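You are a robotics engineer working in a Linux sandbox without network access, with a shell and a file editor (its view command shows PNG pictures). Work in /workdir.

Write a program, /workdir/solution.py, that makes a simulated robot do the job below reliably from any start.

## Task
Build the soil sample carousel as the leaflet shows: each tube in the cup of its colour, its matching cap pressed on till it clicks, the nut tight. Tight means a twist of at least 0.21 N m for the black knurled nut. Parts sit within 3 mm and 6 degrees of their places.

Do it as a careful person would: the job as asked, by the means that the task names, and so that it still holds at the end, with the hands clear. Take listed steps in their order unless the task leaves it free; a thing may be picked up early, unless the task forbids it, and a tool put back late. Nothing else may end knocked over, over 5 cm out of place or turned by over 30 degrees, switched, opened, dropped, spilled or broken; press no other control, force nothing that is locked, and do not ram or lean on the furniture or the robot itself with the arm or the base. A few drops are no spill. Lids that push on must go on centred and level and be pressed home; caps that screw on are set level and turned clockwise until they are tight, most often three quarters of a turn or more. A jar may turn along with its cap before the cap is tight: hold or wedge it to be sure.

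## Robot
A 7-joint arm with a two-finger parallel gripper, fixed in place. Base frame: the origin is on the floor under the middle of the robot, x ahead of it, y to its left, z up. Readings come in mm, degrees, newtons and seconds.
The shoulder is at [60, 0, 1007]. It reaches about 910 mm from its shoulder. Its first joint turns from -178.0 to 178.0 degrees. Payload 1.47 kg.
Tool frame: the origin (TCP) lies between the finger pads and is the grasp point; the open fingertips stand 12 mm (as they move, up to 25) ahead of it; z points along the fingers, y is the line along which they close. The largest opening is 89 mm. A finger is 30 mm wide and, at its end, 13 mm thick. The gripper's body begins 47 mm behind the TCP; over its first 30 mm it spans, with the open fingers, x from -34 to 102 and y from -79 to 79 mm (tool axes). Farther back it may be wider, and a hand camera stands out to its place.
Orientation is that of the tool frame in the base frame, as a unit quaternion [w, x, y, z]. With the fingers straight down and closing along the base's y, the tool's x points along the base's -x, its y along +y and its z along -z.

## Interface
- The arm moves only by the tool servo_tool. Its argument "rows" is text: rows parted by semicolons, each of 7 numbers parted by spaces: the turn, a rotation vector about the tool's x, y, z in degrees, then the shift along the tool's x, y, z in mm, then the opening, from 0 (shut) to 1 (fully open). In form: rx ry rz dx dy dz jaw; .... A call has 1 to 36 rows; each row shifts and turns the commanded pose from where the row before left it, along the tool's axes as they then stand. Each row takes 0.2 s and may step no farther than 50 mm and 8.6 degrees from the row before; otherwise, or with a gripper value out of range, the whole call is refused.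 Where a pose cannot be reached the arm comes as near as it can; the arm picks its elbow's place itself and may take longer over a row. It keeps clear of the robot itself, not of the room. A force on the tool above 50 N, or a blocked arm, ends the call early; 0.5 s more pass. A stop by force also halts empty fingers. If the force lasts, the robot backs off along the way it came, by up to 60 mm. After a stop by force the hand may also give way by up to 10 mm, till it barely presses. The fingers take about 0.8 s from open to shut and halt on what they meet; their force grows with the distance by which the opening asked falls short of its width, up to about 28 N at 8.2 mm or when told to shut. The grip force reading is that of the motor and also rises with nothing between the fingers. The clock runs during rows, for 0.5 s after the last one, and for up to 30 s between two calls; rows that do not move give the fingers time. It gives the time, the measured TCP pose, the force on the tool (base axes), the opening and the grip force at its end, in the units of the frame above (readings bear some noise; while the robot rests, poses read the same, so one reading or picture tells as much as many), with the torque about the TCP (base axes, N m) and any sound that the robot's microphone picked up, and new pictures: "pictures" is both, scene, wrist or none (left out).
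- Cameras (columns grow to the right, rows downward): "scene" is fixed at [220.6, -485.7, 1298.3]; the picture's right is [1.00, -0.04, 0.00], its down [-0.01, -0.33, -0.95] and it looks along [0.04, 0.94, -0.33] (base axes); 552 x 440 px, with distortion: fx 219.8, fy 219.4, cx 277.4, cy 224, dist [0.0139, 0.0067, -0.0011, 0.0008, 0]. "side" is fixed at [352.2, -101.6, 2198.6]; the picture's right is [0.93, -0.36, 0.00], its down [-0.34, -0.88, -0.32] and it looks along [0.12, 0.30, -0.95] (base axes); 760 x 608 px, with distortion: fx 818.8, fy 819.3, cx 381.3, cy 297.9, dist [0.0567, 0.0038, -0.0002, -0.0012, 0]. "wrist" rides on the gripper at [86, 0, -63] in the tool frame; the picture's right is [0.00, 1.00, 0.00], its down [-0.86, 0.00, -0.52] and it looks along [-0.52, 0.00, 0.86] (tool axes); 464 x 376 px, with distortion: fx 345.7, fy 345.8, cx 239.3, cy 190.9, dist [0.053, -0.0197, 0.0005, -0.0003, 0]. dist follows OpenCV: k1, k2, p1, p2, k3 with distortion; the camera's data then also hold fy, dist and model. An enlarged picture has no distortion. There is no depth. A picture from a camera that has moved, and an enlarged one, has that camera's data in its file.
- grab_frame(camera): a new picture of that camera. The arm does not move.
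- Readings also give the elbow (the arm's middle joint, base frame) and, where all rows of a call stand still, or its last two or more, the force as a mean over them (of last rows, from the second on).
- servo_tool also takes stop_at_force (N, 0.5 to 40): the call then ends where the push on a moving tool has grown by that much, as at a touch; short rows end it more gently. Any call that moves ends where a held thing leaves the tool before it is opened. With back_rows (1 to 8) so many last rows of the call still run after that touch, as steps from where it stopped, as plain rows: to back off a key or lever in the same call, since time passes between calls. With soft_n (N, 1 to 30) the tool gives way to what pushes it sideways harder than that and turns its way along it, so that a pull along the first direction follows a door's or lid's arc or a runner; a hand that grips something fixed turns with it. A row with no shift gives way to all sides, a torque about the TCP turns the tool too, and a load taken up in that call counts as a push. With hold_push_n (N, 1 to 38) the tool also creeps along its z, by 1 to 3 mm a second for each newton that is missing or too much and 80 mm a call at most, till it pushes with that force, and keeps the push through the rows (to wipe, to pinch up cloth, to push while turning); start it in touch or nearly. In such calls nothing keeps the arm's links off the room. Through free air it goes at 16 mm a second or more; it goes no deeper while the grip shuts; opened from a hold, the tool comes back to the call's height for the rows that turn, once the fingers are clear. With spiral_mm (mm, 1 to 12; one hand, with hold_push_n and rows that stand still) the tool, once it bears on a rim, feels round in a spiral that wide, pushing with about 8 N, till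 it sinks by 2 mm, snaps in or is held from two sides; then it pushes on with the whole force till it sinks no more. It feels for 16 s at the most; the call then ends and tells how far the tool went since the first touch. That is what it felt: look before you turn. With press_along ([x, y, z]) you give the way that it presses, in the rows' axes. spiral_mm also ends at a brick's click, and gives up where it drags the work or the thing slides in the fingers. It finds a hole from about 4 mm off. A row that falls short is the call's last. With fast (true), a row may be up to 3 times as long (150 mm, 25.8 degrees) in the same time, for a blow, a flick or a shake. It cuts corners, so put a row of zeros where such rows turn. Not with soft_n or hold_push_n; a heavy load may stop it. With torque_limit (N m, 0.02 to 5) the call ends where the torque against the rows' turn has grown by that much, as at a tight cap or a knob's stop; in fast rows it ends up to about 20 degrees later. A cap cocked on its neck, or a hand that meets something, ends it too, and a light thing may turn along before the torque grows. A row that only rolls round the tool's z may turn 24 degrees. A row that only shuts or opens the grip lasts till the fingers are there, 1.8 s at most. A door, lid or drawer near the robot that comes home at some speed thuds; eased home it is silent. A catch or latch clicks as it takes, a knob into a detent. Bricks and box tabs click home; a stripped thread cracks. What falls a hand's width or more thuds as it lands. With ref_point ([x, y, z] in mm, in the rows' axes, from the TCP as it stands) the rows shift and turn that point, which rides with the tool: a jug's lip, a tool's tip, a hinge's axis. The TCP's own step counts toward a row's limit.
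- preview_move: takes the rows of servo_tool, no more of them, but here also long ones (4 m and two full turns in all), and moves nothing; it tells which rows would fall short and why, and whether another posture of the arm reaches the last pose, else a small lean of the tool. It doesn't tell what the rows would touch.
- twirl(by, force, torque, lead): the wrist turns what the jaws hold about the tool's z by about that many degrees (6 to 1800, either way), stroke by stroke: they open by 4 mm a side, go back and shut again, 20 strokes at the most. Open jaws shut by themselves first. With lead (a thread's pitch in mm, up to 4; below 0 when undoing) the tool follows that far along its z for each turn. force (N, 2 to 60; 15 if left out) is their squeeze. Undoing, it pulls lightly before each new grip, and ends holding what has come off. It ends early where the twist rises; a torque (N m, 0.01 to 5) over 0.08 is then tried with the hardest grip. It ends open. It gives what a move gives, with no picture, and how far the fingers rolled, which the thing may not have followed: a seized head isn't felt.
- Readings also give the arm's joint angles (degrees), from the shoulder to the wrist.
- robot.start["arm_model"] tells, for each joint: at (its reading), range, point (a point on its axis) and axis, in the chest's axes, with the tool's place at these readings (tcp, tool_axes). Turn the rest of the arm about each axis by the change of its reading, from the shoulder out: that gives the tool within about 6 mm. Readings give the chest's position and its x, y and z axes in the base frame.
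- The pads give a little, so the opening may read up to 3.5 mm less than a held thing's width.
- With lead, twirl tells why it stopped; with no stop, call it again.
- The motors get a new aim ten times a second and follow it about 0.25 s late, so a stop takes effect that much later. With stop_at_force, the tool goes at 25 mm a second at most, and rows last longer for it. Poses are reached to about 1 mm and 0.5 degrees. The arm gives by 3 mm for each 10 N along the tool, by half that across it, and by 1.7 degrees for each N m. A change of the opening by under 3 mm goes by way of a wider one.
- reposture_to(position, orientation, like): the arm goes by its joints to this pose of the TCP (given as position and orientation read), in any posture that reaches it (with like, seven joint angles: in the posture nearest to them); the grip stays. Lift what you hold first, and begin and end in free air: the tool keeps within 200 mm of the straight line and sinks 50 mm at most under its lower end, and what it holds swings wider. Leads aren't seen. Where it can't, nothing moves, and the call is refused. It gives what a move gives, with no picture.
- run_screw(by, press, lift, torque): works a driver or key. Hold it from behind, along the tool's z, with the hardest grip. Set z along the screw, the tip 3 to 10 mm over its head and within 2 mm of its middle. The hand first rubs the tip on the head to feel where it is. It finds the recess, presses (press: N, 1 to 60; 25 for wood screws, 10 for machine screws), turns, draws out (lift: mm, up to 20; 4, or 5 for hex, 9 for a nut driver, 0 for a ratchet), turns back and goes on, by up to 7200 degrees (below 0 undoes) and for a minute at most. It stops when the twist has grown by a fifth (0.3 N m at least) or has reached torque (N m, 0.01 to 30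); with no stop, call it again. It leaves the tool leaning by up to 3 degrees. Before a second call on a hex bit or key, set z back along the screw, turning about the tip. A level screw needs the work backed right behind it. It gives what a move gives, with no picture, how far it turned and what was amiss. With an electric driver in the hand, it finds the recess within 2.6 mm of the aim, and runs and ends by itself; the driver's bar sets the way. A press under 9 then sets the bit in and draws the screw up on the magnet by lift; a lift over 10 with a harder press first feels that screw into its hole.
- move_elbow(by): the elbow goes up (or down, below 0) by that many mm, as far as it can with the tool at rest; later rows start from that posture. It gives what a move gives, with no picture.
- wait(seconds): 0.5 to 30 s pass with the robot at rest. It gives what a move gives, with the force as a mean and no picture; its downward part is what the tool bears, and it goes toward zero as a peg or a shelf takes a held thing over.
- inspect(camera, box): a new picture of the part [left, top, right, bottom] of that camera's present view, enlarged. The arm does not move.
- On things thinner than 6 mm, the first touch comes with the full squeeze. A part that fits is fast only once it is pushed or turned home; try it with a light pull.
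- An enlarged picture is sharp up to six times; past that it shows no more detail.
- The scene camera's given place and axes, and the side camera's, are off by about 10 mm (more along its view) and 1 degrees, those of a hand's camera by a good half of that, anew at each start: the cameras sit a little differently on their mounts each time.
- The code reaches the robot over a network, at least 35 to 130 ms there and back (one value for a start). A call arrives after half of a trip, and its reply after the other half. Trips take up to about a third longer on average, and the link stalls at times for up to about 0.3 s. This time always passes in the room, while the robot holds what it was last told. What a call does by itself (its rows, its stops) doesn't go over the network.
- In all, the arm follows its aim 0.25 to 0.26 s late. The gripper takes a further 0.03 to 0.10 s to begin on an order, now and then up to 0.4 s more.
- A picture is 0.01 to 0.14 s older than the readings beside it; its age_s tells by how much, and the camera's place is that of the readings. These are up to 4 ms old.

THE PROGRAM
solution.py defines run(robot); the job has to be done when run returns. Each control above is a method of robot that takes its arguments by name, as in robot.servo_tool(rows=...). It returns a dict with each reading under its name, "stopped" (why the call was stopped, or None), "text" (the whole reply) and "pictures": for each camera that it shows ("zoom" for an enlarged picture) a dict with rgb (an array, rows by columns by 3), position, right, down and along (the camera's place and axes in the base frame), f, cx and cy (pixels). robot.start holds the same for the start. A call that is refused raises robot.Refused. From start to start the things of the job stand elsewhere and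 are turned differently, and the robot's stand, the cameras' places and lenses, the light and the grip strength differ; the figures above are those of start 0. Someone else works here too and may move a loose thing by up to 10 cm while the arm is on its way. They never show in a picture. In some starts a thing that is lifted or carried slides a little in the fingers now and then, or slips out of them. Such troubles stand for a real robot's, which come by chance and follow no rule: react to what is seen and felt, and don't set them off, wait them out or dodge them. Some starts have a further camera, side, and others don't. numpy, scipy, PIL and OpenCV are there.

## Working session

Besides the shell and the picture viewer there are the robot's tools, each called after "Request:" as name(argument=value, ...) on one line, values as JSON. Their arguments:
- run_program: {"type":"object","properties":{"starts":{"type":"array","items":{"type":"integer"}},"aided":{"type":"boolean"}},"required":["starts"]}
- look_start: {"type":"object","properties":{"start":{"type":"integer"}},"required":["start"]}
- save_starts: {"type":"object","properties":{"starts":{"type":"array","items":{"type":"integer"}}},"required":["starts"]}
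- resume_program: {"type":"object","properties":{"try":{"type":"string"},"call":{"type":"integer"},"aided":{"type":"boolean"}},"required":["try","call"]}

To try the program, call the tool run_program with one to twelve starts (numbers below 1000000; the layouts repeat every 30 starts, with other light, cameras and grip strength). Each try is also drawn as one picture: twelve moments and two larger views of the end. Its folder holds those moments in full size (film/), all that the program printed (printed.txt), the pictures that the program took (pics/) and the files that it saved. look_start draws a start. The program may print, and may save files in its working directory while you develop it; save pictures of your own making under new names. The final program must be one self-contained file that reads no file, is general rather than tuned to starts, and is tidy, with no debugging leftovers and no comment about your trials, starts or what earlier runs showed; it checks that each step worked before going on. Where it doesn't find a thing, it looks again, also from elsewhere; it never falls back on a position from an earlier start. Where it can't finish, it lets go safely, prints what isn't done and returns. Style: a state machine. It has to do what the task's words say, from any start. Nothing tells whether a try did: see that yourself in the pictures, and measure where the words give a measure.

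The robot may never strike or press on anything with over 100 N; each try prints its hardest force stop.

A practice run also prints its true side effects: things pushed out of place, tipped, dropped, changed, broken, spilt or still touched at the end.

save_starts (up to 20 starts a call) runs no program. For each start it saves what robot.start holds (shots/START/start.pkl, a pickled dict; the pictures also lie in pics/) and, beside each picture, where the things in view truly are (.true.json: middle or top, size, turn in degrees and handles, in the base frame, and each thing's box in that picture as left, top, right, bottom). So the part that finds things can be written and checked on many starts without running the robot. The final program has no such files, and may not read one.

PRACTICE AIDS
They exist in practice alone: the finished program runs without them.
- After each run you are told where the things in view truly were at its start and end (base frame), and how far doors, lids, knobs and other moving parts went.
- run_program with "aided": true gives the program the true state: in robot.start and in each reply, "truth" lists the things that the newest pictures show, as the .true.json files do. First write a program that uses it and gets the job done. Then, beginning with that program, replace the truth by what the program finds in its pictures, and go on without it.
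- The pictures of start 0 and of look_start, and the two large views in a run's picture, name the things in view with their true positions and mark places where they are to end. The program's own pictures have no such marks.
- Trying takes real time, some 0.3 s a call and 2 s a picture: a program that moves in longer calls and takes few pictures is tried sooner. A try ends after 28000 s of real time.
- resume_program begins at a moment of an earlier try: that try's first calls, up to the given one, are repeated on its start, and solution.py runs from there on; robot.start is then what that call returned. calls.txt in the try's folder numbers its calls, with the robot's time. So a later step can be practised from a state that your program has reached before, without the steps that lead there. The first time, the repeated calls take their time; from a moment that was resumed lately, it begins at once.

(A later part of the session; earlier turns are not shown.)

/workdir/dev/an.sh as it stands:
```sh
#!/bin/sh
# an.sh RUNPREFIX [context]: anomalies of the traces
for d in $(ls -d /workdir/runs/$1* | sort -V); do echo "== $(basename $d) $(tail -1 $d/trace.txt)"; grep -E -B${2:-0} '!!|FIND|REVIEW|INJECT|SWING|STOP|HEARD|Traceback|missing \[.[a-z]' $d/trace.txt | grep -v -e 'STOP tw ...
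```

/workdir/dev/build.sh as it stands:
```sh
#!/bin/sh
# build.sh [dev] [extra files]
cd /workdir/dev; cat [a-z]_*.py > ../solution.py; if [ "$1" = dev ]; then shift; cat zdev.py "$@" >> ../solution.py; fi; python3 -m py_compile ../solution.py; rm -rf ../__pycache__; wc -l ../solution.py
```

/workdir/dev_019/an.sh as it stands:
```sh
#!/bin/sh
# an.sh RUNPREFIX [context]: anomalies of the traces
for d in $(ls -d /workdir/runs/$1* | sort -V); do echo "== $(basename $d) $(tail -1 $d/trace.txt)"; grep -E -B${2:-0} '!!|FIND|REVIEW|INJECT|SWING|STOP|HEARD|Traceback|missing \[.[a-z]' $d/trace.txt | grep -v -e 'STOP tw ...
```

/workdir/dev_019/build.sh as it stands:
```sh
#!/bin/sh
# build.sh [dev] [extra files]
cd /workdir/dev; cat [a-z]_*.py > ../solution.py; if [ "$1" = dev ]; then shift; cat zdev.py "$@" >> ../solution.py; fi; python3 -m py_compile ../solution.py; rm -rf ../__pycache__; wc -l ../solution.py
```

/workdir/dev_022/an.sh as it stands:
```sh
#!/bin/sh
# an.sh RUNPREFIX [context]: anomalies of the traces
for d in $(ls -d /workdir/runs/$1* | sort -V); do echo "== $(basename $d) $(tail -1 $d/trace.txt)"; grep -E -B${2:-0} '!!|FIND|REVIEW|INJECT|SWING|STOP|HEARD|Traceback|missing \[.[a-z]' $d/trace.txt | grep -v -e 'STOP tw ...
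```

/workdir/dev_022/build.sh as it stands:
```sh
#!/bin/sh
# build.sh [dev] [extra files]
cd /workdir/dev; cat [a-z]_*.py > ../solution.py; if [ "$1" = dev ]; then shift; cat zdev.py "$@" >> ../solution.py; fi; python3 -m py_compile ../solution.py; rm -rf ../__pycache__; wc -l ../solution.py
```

Request:
run_program(starts=[150,151,153,154,157,159,160,161,162,163,164,165], aided=true)

```text
start 150: the program ran to its end; ended at 1196 s after 691 calls; force stops 0; side effects: none; picture: runs/023_start150/film.png
truly, at the start (base frame, mm): brass collar middle [499.0, 246.0, 744.0], turned -73.0 degrees; white cup plate middle [386.0, 595.0, 762.0], turned -112.0 degrees; grey guide plate middle [694.0, 337.0, 761.0], turned -124.0 degrees; orange star keeper middle [853.0, 243.0, 750.0], turned -142.0 degrees; red sample tube middle [403.0, 271.0, 777.0], turned -142.0 degrees; yellow sample tube middle [520.0, 358.0, 783.0], turned 5.0 degrees; green sample tube middle [248.0, 646.0, 777.0], turned -167.0 degrees; blue sample tube middle [213.0, 610.0, 777.0], turned -71.0 degrees; purple sample tube middle [385.0, 344.0, 777.0], turned 92.0 degrees; red tube cap middle [545.0, 559.0, 747.0], turned -15.0 degrees; yellow tube cap middle [646.0, 467.0, 747.0], turned -116.0 degrees; green tube cap middle [708.0, 33.0, 747.0], turned -120.0 degrees; blue tube cap middle [615.0, 235.0, 747.0], turned 176.0 degrees; purple tube cap middle [563.0, 299.0, 747.0], turned -3.0 degrees; black knurled nut middle [555.0, 139.0, 750.0], turned 157.0 degrees
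truly, at the end (base frame, mm): brass collar middle [502.0, 403.0, 796.0], turned -66.0 degrees; white cup plate middle [502.0, 403.0, 823.0], turned -45.0 degrees; grey guide plate middle [502.0, 403.0, 866.0], turned -45.0 degrees; orange star keeper middle [499.0, 400.0, 897.0], turned -45.0 degrees; red sample tube middle [469.0, 370.0, 842.0], turned -152.0 degrees; yellow sample tube middle [523.0, 361.0, 842.0], turned 33.0 degrees; green sample tube middle [548.0, 409.0, 842.0], turned 4.0 degrees; blue sample tube middle [510.0, 449.0, 842.0], turned -123.0 degrees; purple sample tube middle [462.0, 424.0, 842.0], turned 63.0 degrees; red tube cap middle [469.0, 370.0, 879.0], turned -175.0 degrees; yellow tube cap middle [523.0, 361.0, 879.0], turned 114.0 degrees; green tube cap middle [548.0, 409.0, 879.0], turned 20.0 degrees; blue tube cap middle [510.0, 449.0, 879.0], turned -164.0 degrees; purple tube cap middle [462.0, 424.0, 879.0], turned 125.0 degrees; black knurled nut middle [502.0, 403.0, 917.0], turned -180.0 degrees; carousel leaflet middle [771.0, 589.0, 873.0], turned -38.0 degrees
The carousel is built.

start 151: the program ran to its end; ended at 1146 s after 671 calls; force stops 0; side effects: none; picture: runs/023_start151/film.png
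truly, at the start (base frame, mm): brass collar middle [442.0, 269.0, 744.0], turned 173.0 degrees; white cup plate middle [229.0, 636.0, 762.0], turned -80.0 degrees; grey guide plate middle [583.0, 295.0, 761.0], turned 134.0 degrees; orange star keeper middle [607.0, 47.0, 750.0], turned 19.0 degrees; red sample tube middle [216.0, 457.0, 777.0], turned 53.0 degrees; yellow sample tube middle [477.0, 415.0, 777.0], turned -152.0 degrees; green sample tube middle [238.0, 388.0, 777.0], turned -179.0 degrees; blue sample tube middle [324.0, 279.0, 777.0], turned -9.0 degrees; purple sample tube middle [316.0, 475.0, 777.0], turned 52.0 degrees; red tube cap middle [391.0, 234.0, 747.0], turned -94.0 degrees; yellow tube cap middle [449.0, 160.0, 747.0], turned -8.0 degrees; green tube cap middle [519.0, 117.0, 747.0], turned -100.0 degrees; blue tube cap middle [381.0, 521.0, 747.0], turned -158.0 degrees; purple tube cap middle [240.0, 295.0, 747.0], turned -88.0 degrees; black knurled nut middle [662.0, 144.0, 750.0], turned 111.0 degrees
truly, at the end (base frame, mm): brass collar middle [396.0, 368.0, 796.0], turned -176.0 degrees; white cup plate middle [396.0, 368.0, 823.0], turned -44.0 degrees; grey guide plate middle [396.0, 368.0, 866.0], turned -44.0 degrees; orange star keeper middle [393.0, 365.0, 897.0], turned -45.0 degrees; red sample tube middle [364.0, 334.0, 842.0], turned 36.0 degrees; yellow sample tube middle [417.0, 327.0, 842.0], turned 119.0 degrees; green sample tube middle [441.0, 375.0, 842.0], turned 2.0 degrees; blue sample tube middle [402.0, 413.0, 842.0], turned 33.0 degrees; purple sample tube middle [355.0, 387.0, 842.0], turned 53.0 degrees; red tube cap middle [364.0, 334.0, 879.0], turned -84.0 degrees; yellow tube cap middle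 [417.0, 327.0, 879.0], turned 64.0 degrees; green tube cap middle [441.0, 375.0, 879.0], turned 41.0 degrees; blue tube cap middle [402.0, 413.0, 879.0], turned -176.0 degrees; purple tube cap middle [355.0, 387.0, 879.0], turned -153.0 degrees; black knurled nut middle [396.0, 368.0, 917.0], turned 125.0 degrees; carousel leaflet middle [632.0, 595.0, 873.0], turned -55.0 degrees
grasp: the red tube slipped out of the fingers
carry: the purple cap slipped out of the fingers
The carousel is built.

start 153: the program ran to its end; ended at 1254 s after 712 calls; force stops 0; side effects: none; picture: runs/023_start153/film.png
truly, at the start (base frame, mm): brass collar middle [374.0, 349.0, 744.0], turned -162.0 degrees; white cup plate middle [388.0, 552.0, 762.0], turned -40.0 degrees; grey guide plate middle [678.0, 334.0, 761.0], turned 167.0 degrees; orange star keeper middle [725.0, 99.0, 750.0], turned 57.0 degrees; red sample tube middle [469.0, 354.0, 783.0], turned 36.0 degrees; yellow sample tube middle [350.0, 672.0, 777.0], turned 2.0 degrees; green sample tube middle [276.0, 680.0, 777.0], turned 83.0 degrees; blue sample tube middle [330.0, 463.0, 777.0], turned -122.0 degrees; purple sample tube middle [301.0, 619.0, 777.0], turned -106.0 degrees; red tube cap middle [525.0, 240.0, 747.0], turned 38.0 degrees; yellow tube cap middle [443.0, 246.0, 747.0], turned -161.0 degrees; green tube cap middle [825.0, 271.0, 747.0], turned 26.0 degrees; blue tube cap middle [559.0, 107.0, 747.0], turned 15.0 degrees; purple tube cap middle [642.0, 181.0, 747.0], turned 7.0 degrees; black knurled nut middle [526.0, 512.0, 750.0], turned 160.0 degrees
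truly, at the end (base frame, mm): brass collar middle [502.0, 403.0, 796.0], turned -128.0 degrees; white cup plate middle [502.0, 403.0, 823.0], turned -46.0 degrees; grey guide plate middle [502.0, 403.0, 866.0], turned -46.0 degrees; orange star keeper middle [499.0, 400.0, 897.0], turned -45.0 degrees; red sample tube middle [469.0, 370.0, 842.0], turned -56.0 degrees; yellow sample tube middle [522.0, 361.0, 842.0], turned -10.0 degrees; green sample tube middle [549.0, 409.0, 842.0], turned -78.0 degrees; blue sample tube middle [510.0, 448.0, 842.0], turned 137.0 degrees; purple sample tube middle [461.0, 424.0, 842.0], turned -135.0 degrees; red tube cap middle [469.0, 370.0, 879.0], turned -132.0 degrees; yellow tube cap middle [522.0, 361.0, 879.0], turned 98.0 degrees; green tube cap middle [549.0, 409.0, 879.0], turned -126.0 degrees; blue tube cap middle [510.0, 448.0, 879.0], turned 84.0 degrees; purple tube cap middle [461.0, 424.0, 879.0], turned -83.0 degrees; black knurled nut middle [502.0, 403.0, 917.0], turned -28.0 degrees; carousel leaflet middle [661.0, 647.0, 873.0], turned -43.0 degrees
grasp: the fingers did not close on the nut
The carousel is built.

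start 154: the program ran to its end; ended at 1253 s after 712 calls; force stops 0; side effects: none; picture: runs/023_start154/film.png
truly, at the start (base frame, mm): brass collar middle [632.0, 77.0, 744.0], turned 159.0 degrees; white cup plate middle [402.0, 618.0, 762.0], turned 124.0 degrees; grey guide plate middle [639.0, 378.0, 761.0], turned 98.0 degrees; orange star keeper middle [686.0, 171.0, 750.0], turned -40.0 degrees; red sample tube middle [14.0, 648.0, 777.0], turned 1.0 degrees; yellow sample tube middle [359.0, 478.0, 777.0], turned -76.0 degrees; green sample tube middle [104.0, 685.0, 777.0], turned -64.0 degrees; blue sample tube middle [228.0, 595.0, 777.0], turned 22.0 degrees; purple sample tube middle [327.0, 785.0, 777.0], turned 81.0 degrees; red tube cap middle [345.0, 339.0, 747.0], turned -130.0 degrees; yellow tube cap middle [558.0, 225.0, 747.0], turned -44.0 degrees; green tube cap middle [789.0, 230.0, 747.0], turned -155.0 degrees; blue tube cap middle [256.0, 531.0, 747.0], turned -56.0 degrees; purple tube cap middle [432.0, 300.0, 747.0], turned 24.0 degrees; black knurled nut middle [468.0, 222.0, 750.0], turned -44.0 degrees
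truly, at the end (base frame, mm): brass collar middle [467.0, 438.0, 796.0], turned -157.0 degrees; white cup plate middle [467.0, 438.0, 823.0], turned -45.0 degrees; grey guide plate middle [467.0, 439.0, 866.0], turned -44.0 degrees; orange star keeper middle [464.0, 436.0, 897.0], turned -45.0 degrees; red sample tube middle [434.0, 405.0, 842.0], turned -2.0 degrees; yellow sample tube middle [489.0, 397.0, 842.0], turned -74.0 degrees; green sample tube middle [512.0, 446.0, 842.0], turned -96.0 degrees; blue sample tube middle [474.0, 484.0, 842.0], turned -66.0 degrees; purple sample tube middle [426.0, 459.0, 842.0], turned -162.0 degrees; red tube cap middle [434.0, 405.0, 879.0], turned 59.0 degrees; yellow tube cap middle [489.0, 397.0, 879.0], turned 6.0 degrees; green tube cap middle [512.0, 446.0, 879.0], turned -126.0 degrees; blue tube cap middle [474.0, 484.0, 879.0], turned 24.0 degrees; purple tube cap middle [426.0, 459.0, 879.0], turned -65.0 degrees; black knurled nut middle [467.0, 438.0, 917.0], turned -39.0 degrees; carousel leaflet middle [750.0, 558.0, 873.0], turned -46.0 degrees
carry: the cup plate slipped out of the fingers
carry: the cup plate slipped out of the fingers
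carry: the blue tube slipped out of the fingers
The carousel is built.

start 157: the program ran to its end; ended at 1100 s after 619 calls; force stops 0; side effects: none; picture: runs/023_start157/film.png
truly, at the start (base frame, mm): brass collar middle [492.0, 252.0, 744.0], turned -105.0 degrees; white cup plate middle [338.0, 608.0, 762.0], turned -109.0 degrees; grey guide plate middle [597.0, 309.0, 761.0], turned 138.0 degrees; orange star keeper middle [653.0, 115.0, 750.0], turned 31.0 degrees; red sample tube middle [182.0, 690.0, 777.0], turned -22.0 degrees; yellow sample tube middle [356.0, 254.0, 777.0], turned -69.0 degrees; green sample tube middle [205.0, 544.0, 777.0], turned -18.0 degrees; blue sample tube middle [323.0, 313.0, 777.0], turned 111.0 degrees; purple sample tube middle [306.0, 415.0, 777.0], turned 57.0 degrees; red tube cap middle [572.0, 437.0, 747.0], turned -115.0 degrees; yellow tube cap middle [422.0, 231.0, 747.0], turned 133.0 degrees; green tube cap middle [760.0, 245.0, 747.0], turned 153.0 degrees; blue tube cap middle [448.0, 294.0, 747.0], turned 61.0 degrees; purple tube cap middle [465.0, 156.0, 747.0], turned 96.0 degrees; black knurled nut middle [517.0, 120.0, 750.0], turned 32.0 degrees
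truly, at the end (base frame, mm): brass collar middle [431.0, 403.0, 796.0], turned -68.0 degrees; white cup plate middle [432.0, 403.0, 823.0], turned -46.0 degrees; grey guide plate middle [432.0, 403.0, 866.0], turned -46.0 degrees; orange star keeper middle [429.0, 400.0, 897.0], turned -45.0 degrees; red sample tube middle [399.0, 371.0, 842.0], turned -33.0 degrees; yellow sample tube middle [452.0, 361.0, 842.0], turned -40.0 degrees; green sample tube middle [477.0, 409.0, 842.0], turned 171.0 degrees; blue sample tube middle [440.0, 448.0, 842.0], turned 50.0 degrees; purple sample tube middle [391.0, 424.0, 842.0], turned 27.0 degrees; red tube cap middle [399.0, 371.0, 879.0], turned -96.0 degrees; yellow tube cap middle [452.0, 361.0, 879.0], turned -107.0 degrees; green tube cap middle [477.0, 409.0, 879.0], turned 164.0 degrees; blue tube cap middle [440.0, 448.0, 879.0], turned 61.0 degrees; purple tube cap middle [391.0, 424.0, 879.0], turned -34.0 degrees; black knurled nut middle [431.0, 403.0, 917.0], turned 53.0 degrees; carousel leaflet middle [628.0, 646.0, 873.0], turned -50.0 degrees
The carousel is built.

start 159: the program ran to its end; ended at 1224 s after 666 calls; force stops 0; side effects: none; picture: runs/023_start159/film.png
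truly, at the start (base frame, mm): brass collar middle [534.0, 283.0, 744.0], turned 17.0 degrees; white cup plate middle [419.0, 564.0, 762.0], turned -71.0 degrees; grey guide plate middle [700.0, 290.0, 761.0], turned -37.0 degrees; orange star keeper middle [826.0, 181.0, 750.0], turned -90.0 degrees; red sample tube middle [221.0, 487.0, 777.0], turned 50.0 degrees; yellow sample tube middle [598.0, 336.0, 783.0], turned -126.0 degrees; green sample tube middle [268.0, 644.0, 777.0], turned 163.0 degrees; blue sample tube middle [386.0, 316.0, 777.0], turned 117.0 degrees; purple sample tube middle [467.0, 273.0, 777.0], turned -93.0 degrees; red tube cap middle [510.0, 212.0, 747.0], turned -19.0 degrees; yellow tube cap middle [467.0, 441.0, 747.0], turned -145.0 degrees; green tube cap middle [748.0, 21.0, 747.0], turned 91.0 degrees; blue tube cap middle [436.0, 354.0, 747.0], turned 4.0 degrees; purple tube cap middle [663.0, 169.0, 747.0], turned -132.0 degrees; black knurled nut middle [600.0, 146.0, 750.0], turned -107.0 degrees
truly, at the end (base frame, mm): brass collar middle [573.0, 403.0, 796.0], turned 5.0 degrees; white cup plate middle [573.0, 403.0, 823.0], turned -47.0 degrees; grey guide plate middle [573.0, 403.0, 866.0], turned -47.0 degrees; orange star keeper middle [569.0, 400.0, 897.0], turned -45.0 degrees; red sample tube middle [539.0, 371.0, 842.0], turned -28.0 degrees; yellow sample tube middle [592.0, 362.0, 842.0], turned -8.0 degrees; green sample tube middle [618.0, 409.0, 842.0], turned 80.0 degrees; blue sample tube middle [581.0, 448.0, 842.0], turned 64.0 degrees; purple sample tube middle [532.0, 425.0, 842.0], turned 155.0 degrees; red tube cap middle [539.0, 371.0, 879.0], turned 104.0 degrees; yellow tube cap middle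 [592.0, 362.0, 879.0], turned 5.0 degrees; green tube cap middle [618.0, 409.0, 879.0], turned 170.0 degrees; blue tube cap middle [581.0, 448.0, 879.0], turned -27.0 degrees; purple tube cap middle [532.0, 425.0, 879.0], turned -13.0 degrees; black knurled nut middle [573.0, 403.0, 917.0], turned -106.0 degrees; carousel leaflet middle [827.0, 578.0, 873.0], turned -36.0 degrees
the collar is no longer where it was
The carousel is built.

start 160: the program ran to its end; ended at 1036 s after 610 calls; force stops 0; side effects: none; picture: runs/023_start160/film.png
truly, at the start (base frame, mm): brass collar middle [408.0, 321.0, 744.0], turned -154.0 degrees; white cup plate middle [345.0, 642.0, 762.0], turned 170.0 degrees; grey guide plate middle [630.0, 289.0, 761.0], turned -125.0 degrees; orange star keeper middle [781.0, 79.0, 750.0], turned -48.0 degrees; red sample tube middle [110.0, 622.0, 777.0], turned -142.0 degrees; yellow sample tube middle [200.0, 460.0, 777.0], turned -139.0 degrees; green sample tube middle [134.0, 526.0, 777.0], turned -107.0 degrees; blue sample tube middle [488.0, 529.0, 777.0], turned -153.0 degrees; purple sample tube middle [404.0, 473.0, 777.0], turned -23.0 degrees; red tube cap middle [492.0, 241.0, 747.0], turned -59.0 degrees; yellow tube cap middle [527.0, 182.0, 747.0], turned -97.0 degrees; green tube cap middle [675.0, 112.0, 747.0], turned -71.0 degrees; blue tube cap middle [328.0, 316.0, 747.0], turned 54.0 degrees; purple tube cap middle [465.0, 584.0, 747.0], turned -134.0 degrees; black knurled nut middle [697.0, 184.0, 750.0], turned 108.0 degrees
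truly, at the end (base frame, mm): brass collar middle [502.0, 403.0, 796.0], turned -179.0 degrees; white cup plate middle [502.0, 403.0, 823.0], turned -45.0 degrees; grey guide plate middle [502.0, 403.0, 866.0], turned -45.0 degrees; orange star keeper middle [499.0, 400.0, 897.0], turned -45.0 degrees; red sample tube middle [470.0, 370.0, 842.0], turned -151.0 degrees; yellow sample tube middle [523.0, 362.0, 842.0], turned -19.0 degrees; green sample tube middle [548.0, 410.0, 842.0], turned -139.0 degrees; blue sample tube middle [510.0, 448.0, 842.0], turned -151.0 degrees; purple sample tube middle [461.0, 424.0, 842.0], turned -1.0 degrees; red tube cap middle [470.0, 370.0, 879.0], turned 141.0 degrees; yellow tube cap middle [523.0, 362.0, 879.0], turned -57.0 degrees; green tube cap middle [548.0, 410.0, 879.0], turned 56.0 degrees; blue tube cap middle [510.0, 448.0, 879.0], turned 94.0 degrees; purple tube cap middle [461.0, 424.0, 879.0], turned -154.0 degrees; black knurled nut middle [502.0, 403.0, 917.0], turned 100.0 degrees; carousel leaflet middle [737.0, 615.0, 873.0], turned -32.0 degrees
grasp: the fingers did not close on the yellow cap
The carousel is built.

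start 161: the program ran to its end; ended at 1496 s after 886 calls; force stops 0; side effects: none; picture: runs/023_start161/film.png
truly, at the start (base frame, mm): brass collar middle [741.0, -102.0, 744.0], turned -53.0 degrees; white cup plate middle [667.0, 125.0, 762.0], turned -88.0 degrees; grey guide plate middle [671.0, -253.0, 761.0], turned -88.0 degrees; orange star keeper middle [598.0, -435.0, 750.0], turned 17.0 degrees; red sample tube middle [570.0, 20.0, 777.0], turned -58.0 degrees; yellow sample tube middle [669.0, 284.0, 777.0], turned -92.0 degrees; green sample tube middle [758.0, 248.0, 777.0], turned -22.0 degrees; blue sample tube middle [709.0, -194.0, 758.0], turned -158.0 degrees; purple sample tube middle [596.0, -46.0, 783.0], turned -21.0 degrees; red tube cap middle [482.0, -427.0, 747.0], turned -48.0 degrees; yellow tube cap middle [478.0, -232.0, 747.0], turned -179.0 degrees; green tube cap middle [562.0, -264.0, 747.0], turned 83.0 degrees; blue tube cap middle [739.0, -13.0, 747.0], turned -153.0 degrees; purple tube cap middle [471.0, -25.0, 747.0], turned -68.0 degrees; black knurled nut middle [537.0, -144.0, 750.0], turned -86.0 degrees
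truly, at the end (base frame, mm): brass collar middle [640.0, -70.0, 796.0], turned -41.0 degrees; white cup plate middle [640.0, -70.0, 823.0], turned -91.0 degrees; grey guide plate middle [640.0, -70.0, 866.0], turned -91.0 degrees; orange star keeper middle [636.0, -70.0, 897.0], turned -90.0 degrees; red sample tube middle [594.0, -69.0, 842.0], turned -120.0 degrees; yellow sample tube middle [625.0, -114.0, 842.0], turned -90.0 degrees; green sample tube middle [676.0, -97.0, 842.0], turned -72.0 degrees; blue sample tube middle [677.0, -44.0, 842.0], turned 90.0 degrees; purple sample tube middle [626.0, -26.0, 842.0], turned -24.0 degrees; red tube cap middle [594.0, -69.0, 879.0], turned -81.0 degrees; yellow tube cap middle [625.0, -114.0, 879.0], turned -120.0 degrees; green tube cap middle [676.0, -97.0, 879.0], turned -147.0 degrees; blue tube cap middle [677.0, -44.0, 879.0], turned 58.0 degrees; purple tube cap middle [626.0, -26.0, 879.0], turned -158.0 degrees; black knurled nut middle [640.0, -70.0, 917.0], turned 176.0 degrees; carousel leaflet middle [924.0, -177.0, 873.0], turned -104.0 degrees
carry: the red cap slipped out of the fingers
The carousel is built.

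start 162: the program ran to its end; ended at 1156 s after 655 calls; force stops 0; side effects: none; picture: runs/023_start162/film.png
truly, at the start (base frame, mm): brass collar middle [430.0, 630.0, 744.0], turned 28.0 degrees; white cup plate middle [293.0, 588.0, 762.0], turned 141.0 degrees; grey guide plate middle [585.0, 363.0, 761.0], turned -33.0 degrees; orange star keeper middle [711.0, 234.0, 750.0], turned 85.0 degrees; red sample tube middle [-11.0, 705.0, 777.0], turned 152.0 degrees; yellow sample tube middle [379.0, 510.0, 783.0], turned 45.0 degrees; green sample tube middle [341.0, 715.0, 777.0], turned -149.0 degrees; blue sample tube middle [347.0, 304.0, 777.0], turned -108.0 degrees; purple sample tube middle [47.0, 688.0, 777.0], turned 0.0 degrees; red tube cap middle [512.0, 270.0, 747.0], turned -57.0 degrees; yellow tube cap middle [433.0, 254.0, 747.0], turned -171.0 degrees; green tube cap middle [446.0, 344.0, 747.0], turned -45.0 degrees; blue tube cap middle [139.0, 504.0, 747.0], turned -31.0 degrees; purple tube cap middle [600.0, 165.0, 747.0], turned 97.0 degrees; black knurled nut middle [320.0, 382.0, 750.0], turned 47.0 degrees
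truly, at the end (base frame, mm): brass collar middle [431.0, 474.0, 796.0], turned -41.0 degrees; white cup plate middle [432.0, 474.0, 823.0], turned -45.0 degrees; grey guide plate middle [432.0, 474.0, 866.0], turned -45.0 degrees; orange star keeper middle [428.0, 471.0, 897.0], turned -45.0 degrees; red sample tube middle [398.0, 441.0, 842.0], turned 54.0 degrees; yellow sample tube middle [452.0, 433.0, 842.0], turned 65.0 degrees; green sample tube middle [477.0, 480.0, 842.0], turned 153.0 degrees; blue sample tube middle [439.0, 518.0, 842.0], turned 152.0 degrees; purple sample tube middle [390.0, 494.0, 842.0], turned -30.0 degrees; red tube cap middle [398.0, 441.0, 879.0], turned -128.0 degrees; yellow tube cap middle [452.0, 433.0, 879.0], turned 89.0 degrees; green tube cap middle [477.0, 480.0, 879.0], turned 86.0 degrees; blue tube cap middle [439.0, 518.0, 879.0], turned 0.0 degrees; purple tube cap middle [390.0, 494.0, 879.0], turned 18.0 degrees; black knurled nut middle [431.0, 474.0, 917.0], turned 6.0 degrees; carousel leaflet middle [630.0, 692.0, 873.0], turned -45.0 degrees
The carousel is built.

start 163: the program ran to its end; ended at 1085 s after 600 calls; force stops 0; side effects: none; picture: runs/023_start163/film.png
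truly, at the start (base frame, mm): brass collar middle [648.0, -122.0, 744.0], turned -21.0 degrees; white cup plate middle [616.0, 168.0, 762.0], turned 28.0 degrees; grey guide plate middle [602.0, -312.0, 761.0], turned -87.0 degrees; orange star keeper middle [456.0, -452.0, 750.0], turned 87.0 degrees; red sample tube middle [480.0, 144.0, 777.0], turned -156.0 degrees; yellow sample tube middle [595.0, -242.0, 758.0], turned -171.0 degrees; green sample tube middle [542.0, 40.0, 777.0], turned -3.0 degrees; blue sample tube middle [441.0, -253.0, 777.0], turned 25.0 degrees; purple sample tube middle [608.0, 26.0, 777.0], turned -24.0 degrees; red tube cap middle [449.0, -19.0, 747.0], turned -110.0 degrees; yellow tube cap middle [501.0, -354.0, 747.0], turned 83.0 degrees; green tube cap middle [404.0, -183.0, 747.0], turned -33.0 degrees; blue tube cap middle [408.0, -115.0, 747.0], turned 106.0 degrees; purple tube cap middle [421.0, -324.0, 747.0], turned 129.0 degrees; black knurled nut middle [667.0, -194.0, 750.0], turned -146.0 degrees
truly, at the end (base frame, mm): brass collar middle [540.0, -120.0, 796.0], turned -11.0 degrees; white cup plate middle [540.0, -120.0, 823.0], turned -90.0 degrees; grey guide plate middle [541.0, -120.0, 866.0], turned -90.0 degrees; orange star keeper middle [536.0, -120.0, 897.0], turned -90.0 degrees; red sample tube middle [494.0, -119.0, 842.0], turned -168.0 degrees; yellow sample tube middle [526.0, -163.0, 842.0], turned 56.0 degrees; green sample tube middle [577.0, -147.0, 842.0], turned 15.0 degrees; blue sample tube middle [577.0, -94.0, 842.0], turned -127.0 degrees; purple sample tube middle [526.0, -76.0, 842.0], turned -146.0 degrees; red tube cap middle [494.0, -119.0, 879.0], turned -20.0 degrees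; yellow tube cap middle [526.0, -163.0, 879.0], turned 152.0 degrees; green tube cap middle [577.0, -147.0, 879.0], turned 147.0 degrees; blue tube cap middle [577.0, -94.0, 879.0], turned -35.0 degrees; purple tube cap middle [526.0, -76.0, 879.0], turned -81.0 degrees; black knurled nut middle [540.0, -120.0, 917.0], turned -175.0 degrees; carousel leaflet middle [845.0, -207.0, 873.0], turned -102.0 degrees
The carousel is built.

start 164: the program ran to its end; ended at 1167 s after 654 calls; force stops 0; side effects: none; picture: runs/023_start164/film.png
truly, at the start (base frame, mm): brass collar middle [647.0, 186.0, 744.0], turned -78.0 degrees; white cup plate middle [164.0, 638.0, 762.0], turned -170.0 degrees; grey guide plate middle [545.0, 272.0, 761.0], turned -30.0 degrees; orange star keeper middle [651.0, 33.0, 750.0], turned -128.0 degrees; red sample tube middle [275.0, 265.0, 777.0], turned 162.0 degrees; yellow sample tube middle [520.0, 129.0, 777.0], turned 31.0 degrees; green sample tube middle [47.0, 703.0, 777.0], turned 156.0 degrees; blue sample tube middle [252.0, 524.0, 777.0], turned 8.0 degrees; purple sample tube middle [273.0, 458.0, 777.0], turned 55.0 degrees; red tube cap middle [340.0, 494.0, 747.0], turned -92.0 degrees; yellow tube cap middle [459.0, 461.0, 747.0], turned -60.0 degrees; green tube cap middle [298.0, 342.0, 747.0], turned -165.0 degrees; blue tube cap middle [252.0, 382.0, 747.0], turned 88.0 degrees; purple tube cap middle [374.0, 236.0, 747.0], turned -7.0 degrees; black knurled nut middle [450.0, 165.0, 750.0], turned 110.0 degrees
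truly, at the end (base frame, mm): brass collar middle [396.0, 368.0, 796.0], turned -38.0 degrees; white cup plate middle [396.0, 368.0, 823.0], turned -45.0 degrees; grey guide plate middle [396.0, 368.0, 866.0], turned -45.0 degrees; orange star keeper middle [393.0, 364.0, 897.0], turned -45.0 degrees; red sample tube middle [364.0, 334.0, 842.0], turned 153.0 degrees; yellow sample tube middle [417.0, 327.0, 842.0], turned 95.0 degrees; green sample tube middle [441.0, 374.0, 842.0], turned -114.0 degrees; blue sample tube middle [403.0, 412.0, 842.0], turned 8.0 degrees; purple sample tube middle [355.0, 388.0, 842.0], turned 26.0 degrees; red tube cap middle [364.0, 334.0, 879.0], turned -121.0 degrees; yellow tube cap middle [417.0, 327.0, 879.0], turned -180.0 degrees; green tube cap middle [441.0, 374.0, 879.0], turned 25.0 degrees; blue tube cap middle [403.0, 412.0, 879.0], turned 179.0 degrees; purple tube cap middle [355.0, 388.0, 879.0], turned -105.0 degrees; black knurled nut middle [396.0, 368.0, 917.0], turned 139.0 degrees; carousel leaflet middle [660.0, 490.0, 873.0], turned -53.0 degrees
The carousel is built.

start 165: the program ran to its end; ended at 1295 s after 730 calls; force stops 0; side effects: none; picture: runs/023_start165/film.png
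truly, at the start (base frame, mm): brass collar middle [305.0, 492.0, 744.0], turned -140.0 degrees; white cup plate middle [360.0, 591.0, 762.0], turned 120.0 degrees; grey guide plate middle [658.0, 304.0, 761.0], turned -45.0 degrees; orange star keeper middle [721.0, 99.0, 750.0], turned -169.0 degrees; red sample tube middle [97.0, 639.0, 777.0], turned -9.0 degrees; yellow sample tube middle [420.0, 391.0, 783.0], turned -85.0 degrees; green sample tube middle [188.0, 727.0, 777.0], turned -41.0 degrees; blue sample tube middle [452.0, 288.0, 753.0], turned -46.0 degrees; purple sample tube middle [255.0, 372.0, 777.0], turned -36.0 degrees; red tube cap middle [400.0, 302.0, 747.0], turned -105.0 degrees; yellow tube cap middle [555.0, 177.0, 747.0], turned 129.0 degrees; green tube cap middle [842.0, 300.0, 747.0], turned -90.0 degrees; blue tube cap middle [328.0, 319.0, 747.0], turned 8.0 degrees; purple tube cap middle [423.0, 482.0, 747.0], turned -102.0 degrees; black knurled nut middle [475.0, 242.0, 750.0], turned -122.0 degrees
truly, at the end (base frame, mm): brass collar middle [502.0, 403.0, 796.0], turned -150.0 degrees; white cup plate middle [502.0, 403.0, 823.0], turned -45.0 degrees; grey guide plate middle [502.0, 403.0, 866.0], turned -45.0 degrees; orange star keeper middle [499.0, 400.0, 897.0], turned -45.0 degrees; red sample tube middle [470.0, 370.0, 842.0], turned -20.0 degrees; yellow sample tube middle [523.0, 362.0, 842.0], turned 35.0 degrees; green sample tube middle [547.0, 410.0, 842.0], turned 30.0 degrees; blue sample tube middle [510.0, 448.0, 842.0], turned -165.0 degrees; purple sample tube middle [461.0, 423.0, 842.0], turned -66.0 degrees; red tube cap middle [470.0, 370.0, 879.0], turned 74.0 degrees; yellow tube cap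 middle [523.0, 362.0, 879.0], turned 179.0 degrees; green tube cap middle [547.0, 410.0, 879.0], turned 114.0 degrees; blue tube cap middle [510.0, 448.0, 879.0], turned 46.0 degrees; purple tube cap middle [461.0, 423.0, 879.0], turned 177.0 degrees; black knurled nut middle [502.0, 403.0, 917.0], turned -121.0 degrees; carousel leaflet middle [754.0, 589.0, 873.0], turned -34.0 degrees
grasp: the cup plate slipped out of the fingers
The carousel is built.
```

```bash
cd /workdir && cp -r dev dev_023 && sh dev/an.sh 023 | grep -v -e SWING -e 'STOP servo_tool the held'; grep -h -E 'twist [0-9]|NUMERIC' runs/023_*/trace.txt | sed 's/  */ /g' | tr '\n' ' '; ls runs/023_start150; sh dev/build.sh; grep -n -i -E 'truth|pickle|open\(|debug|trial|start [0-9]' solution.py
```

```text
== 023_start150 real 1554 cpu 178
== 023_start151 real 1486 cpu 170
 492 c334 v62 grasp red tube op 20.4 f2 !! Trouble('the red tube slipped out of the fingers')
 FIND red tube ([216.0, 457.0, 778.0], 0) truth ([216.0, 457.0, 777.0], 0)
 700 c468 v78 carry purple cap !! Trouble('the purple cap slipped out of the fingers')
 FIND purple cap ([268.0, 459.0, 747.0], 180) truth ([268.0, 459.0, 747.0], 180)
== 023_start153 real 1740 cpu 233
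1012 c646 v93 grasp nut op 41.6 f0 !! Trouble('the fingers did not close on the nut')
 FIND nut ([648.0, 233.0, 750.0], 0) truth ([648.0, 233.0, 750.0], 0)
== 023_start154 real 1659 cpu 205
 STOP reposture_to the held thing left the tool; the commanded pose is now the measured one [427.6, 545.9, 888.8] [62.0, 42.0, -10.0, 70.0, 7.0, 68.0,
 264 c183 v44 carry cup plate !! Trouble('the cup plate slipped out of the fingers')
 FIND cup plate ([421.0, 566.0, 761.0], 0) truth ([421.0, 566.0, 765.0], 3)
 310 c214 v48 carry cup plate !! Trouble('the cup plate slipped out of the fingers')
 FIND cup plate ([439.0, 547.0, 766.0], 4) truth ([439.0, 547.0, 766.0], 4)
 STOP reposture_to the held thing left the tool; the commanded pose is now the measured one [448.9, 557.9, 846.0] [61.0, 52.0, -11.0, 60.0, 9.0, 70.0,
 537 c349 v65 carry blue tube !! Trouble('the blue tube slipped out of the fingers')
 FIND blue tube ([444.0, 562.0, 777.0], 0) truth ([443.0, 562.0, 777.0], 0)
== 023_start157 real 1487 cpu 170
== 023_start159 real 2084 cpu 356
 REVIEW lost collar [534.0, 284.0, 743.0] truth [534.0, 283.0, 744.0]
 FIND collar ([534.0, 284.0, 744.0], 0) truth ([534.0, 283.0, 744.0], 0)
== 023_start160 real 1416 cpu 159
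 528 c365 v65 grasp yellow cap op 42.2 f0 !! Trouble('the fingers did not close on the yellow cap')
 FIND yellow cap ([624.0, 158.0, 747.0], 0) truth ([624.0, 159.0, 747.0], 0)
== 023_start161 real 2396 cpu 526
 FIND yellow tube None truth ([669.0, 284.0, 777.0], 0)
 153 c139 v40 take_stock missing ['yellow tube'] clutter 3161
1070 c700 v117 carry red cap !! Trouble('the red cap slipped out of the fingers')
 FIND red cap ([554.0, -95.0, 747.0], 180) truth ([554.0, -95.0, 747.0], 180)
== 023_start162 real 1505 cpu 168
== 023_start163 real 1778 cpu 283
== 023_start164 real 2194 cpu 499
== 023_start165 real 1629 cpu 186
 407 c273 v52 grasp cup plate op 0.0 f16 !! Trouble('the cup plate slipped out of the fingers')
 FIND cup plate ([360.0, 590.0, 762.0], 0) truth ([360.0, 590.0, 762.0], 0)
 twist 0.295 after 3 rows  twist 0.320 after 2 rows  twist 0.275 after 4 rows  twist 0.360 after 7 rows  twist 0.385 after 15 rows  twist 0.275 after 5 rows  twist 0.325 after 2 rows  twist 0.305 after 2 rows  twist 0.295 after 3 rows  twist 0.295 after 4 rows  twist 0.255 after 16 rows  twist 0.275 after 5 rows calls.txt
film
film.png
log.pkl
map.pkl
pics
printed.txt
solution.py
trace.txt
2211 ../solution.py
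```

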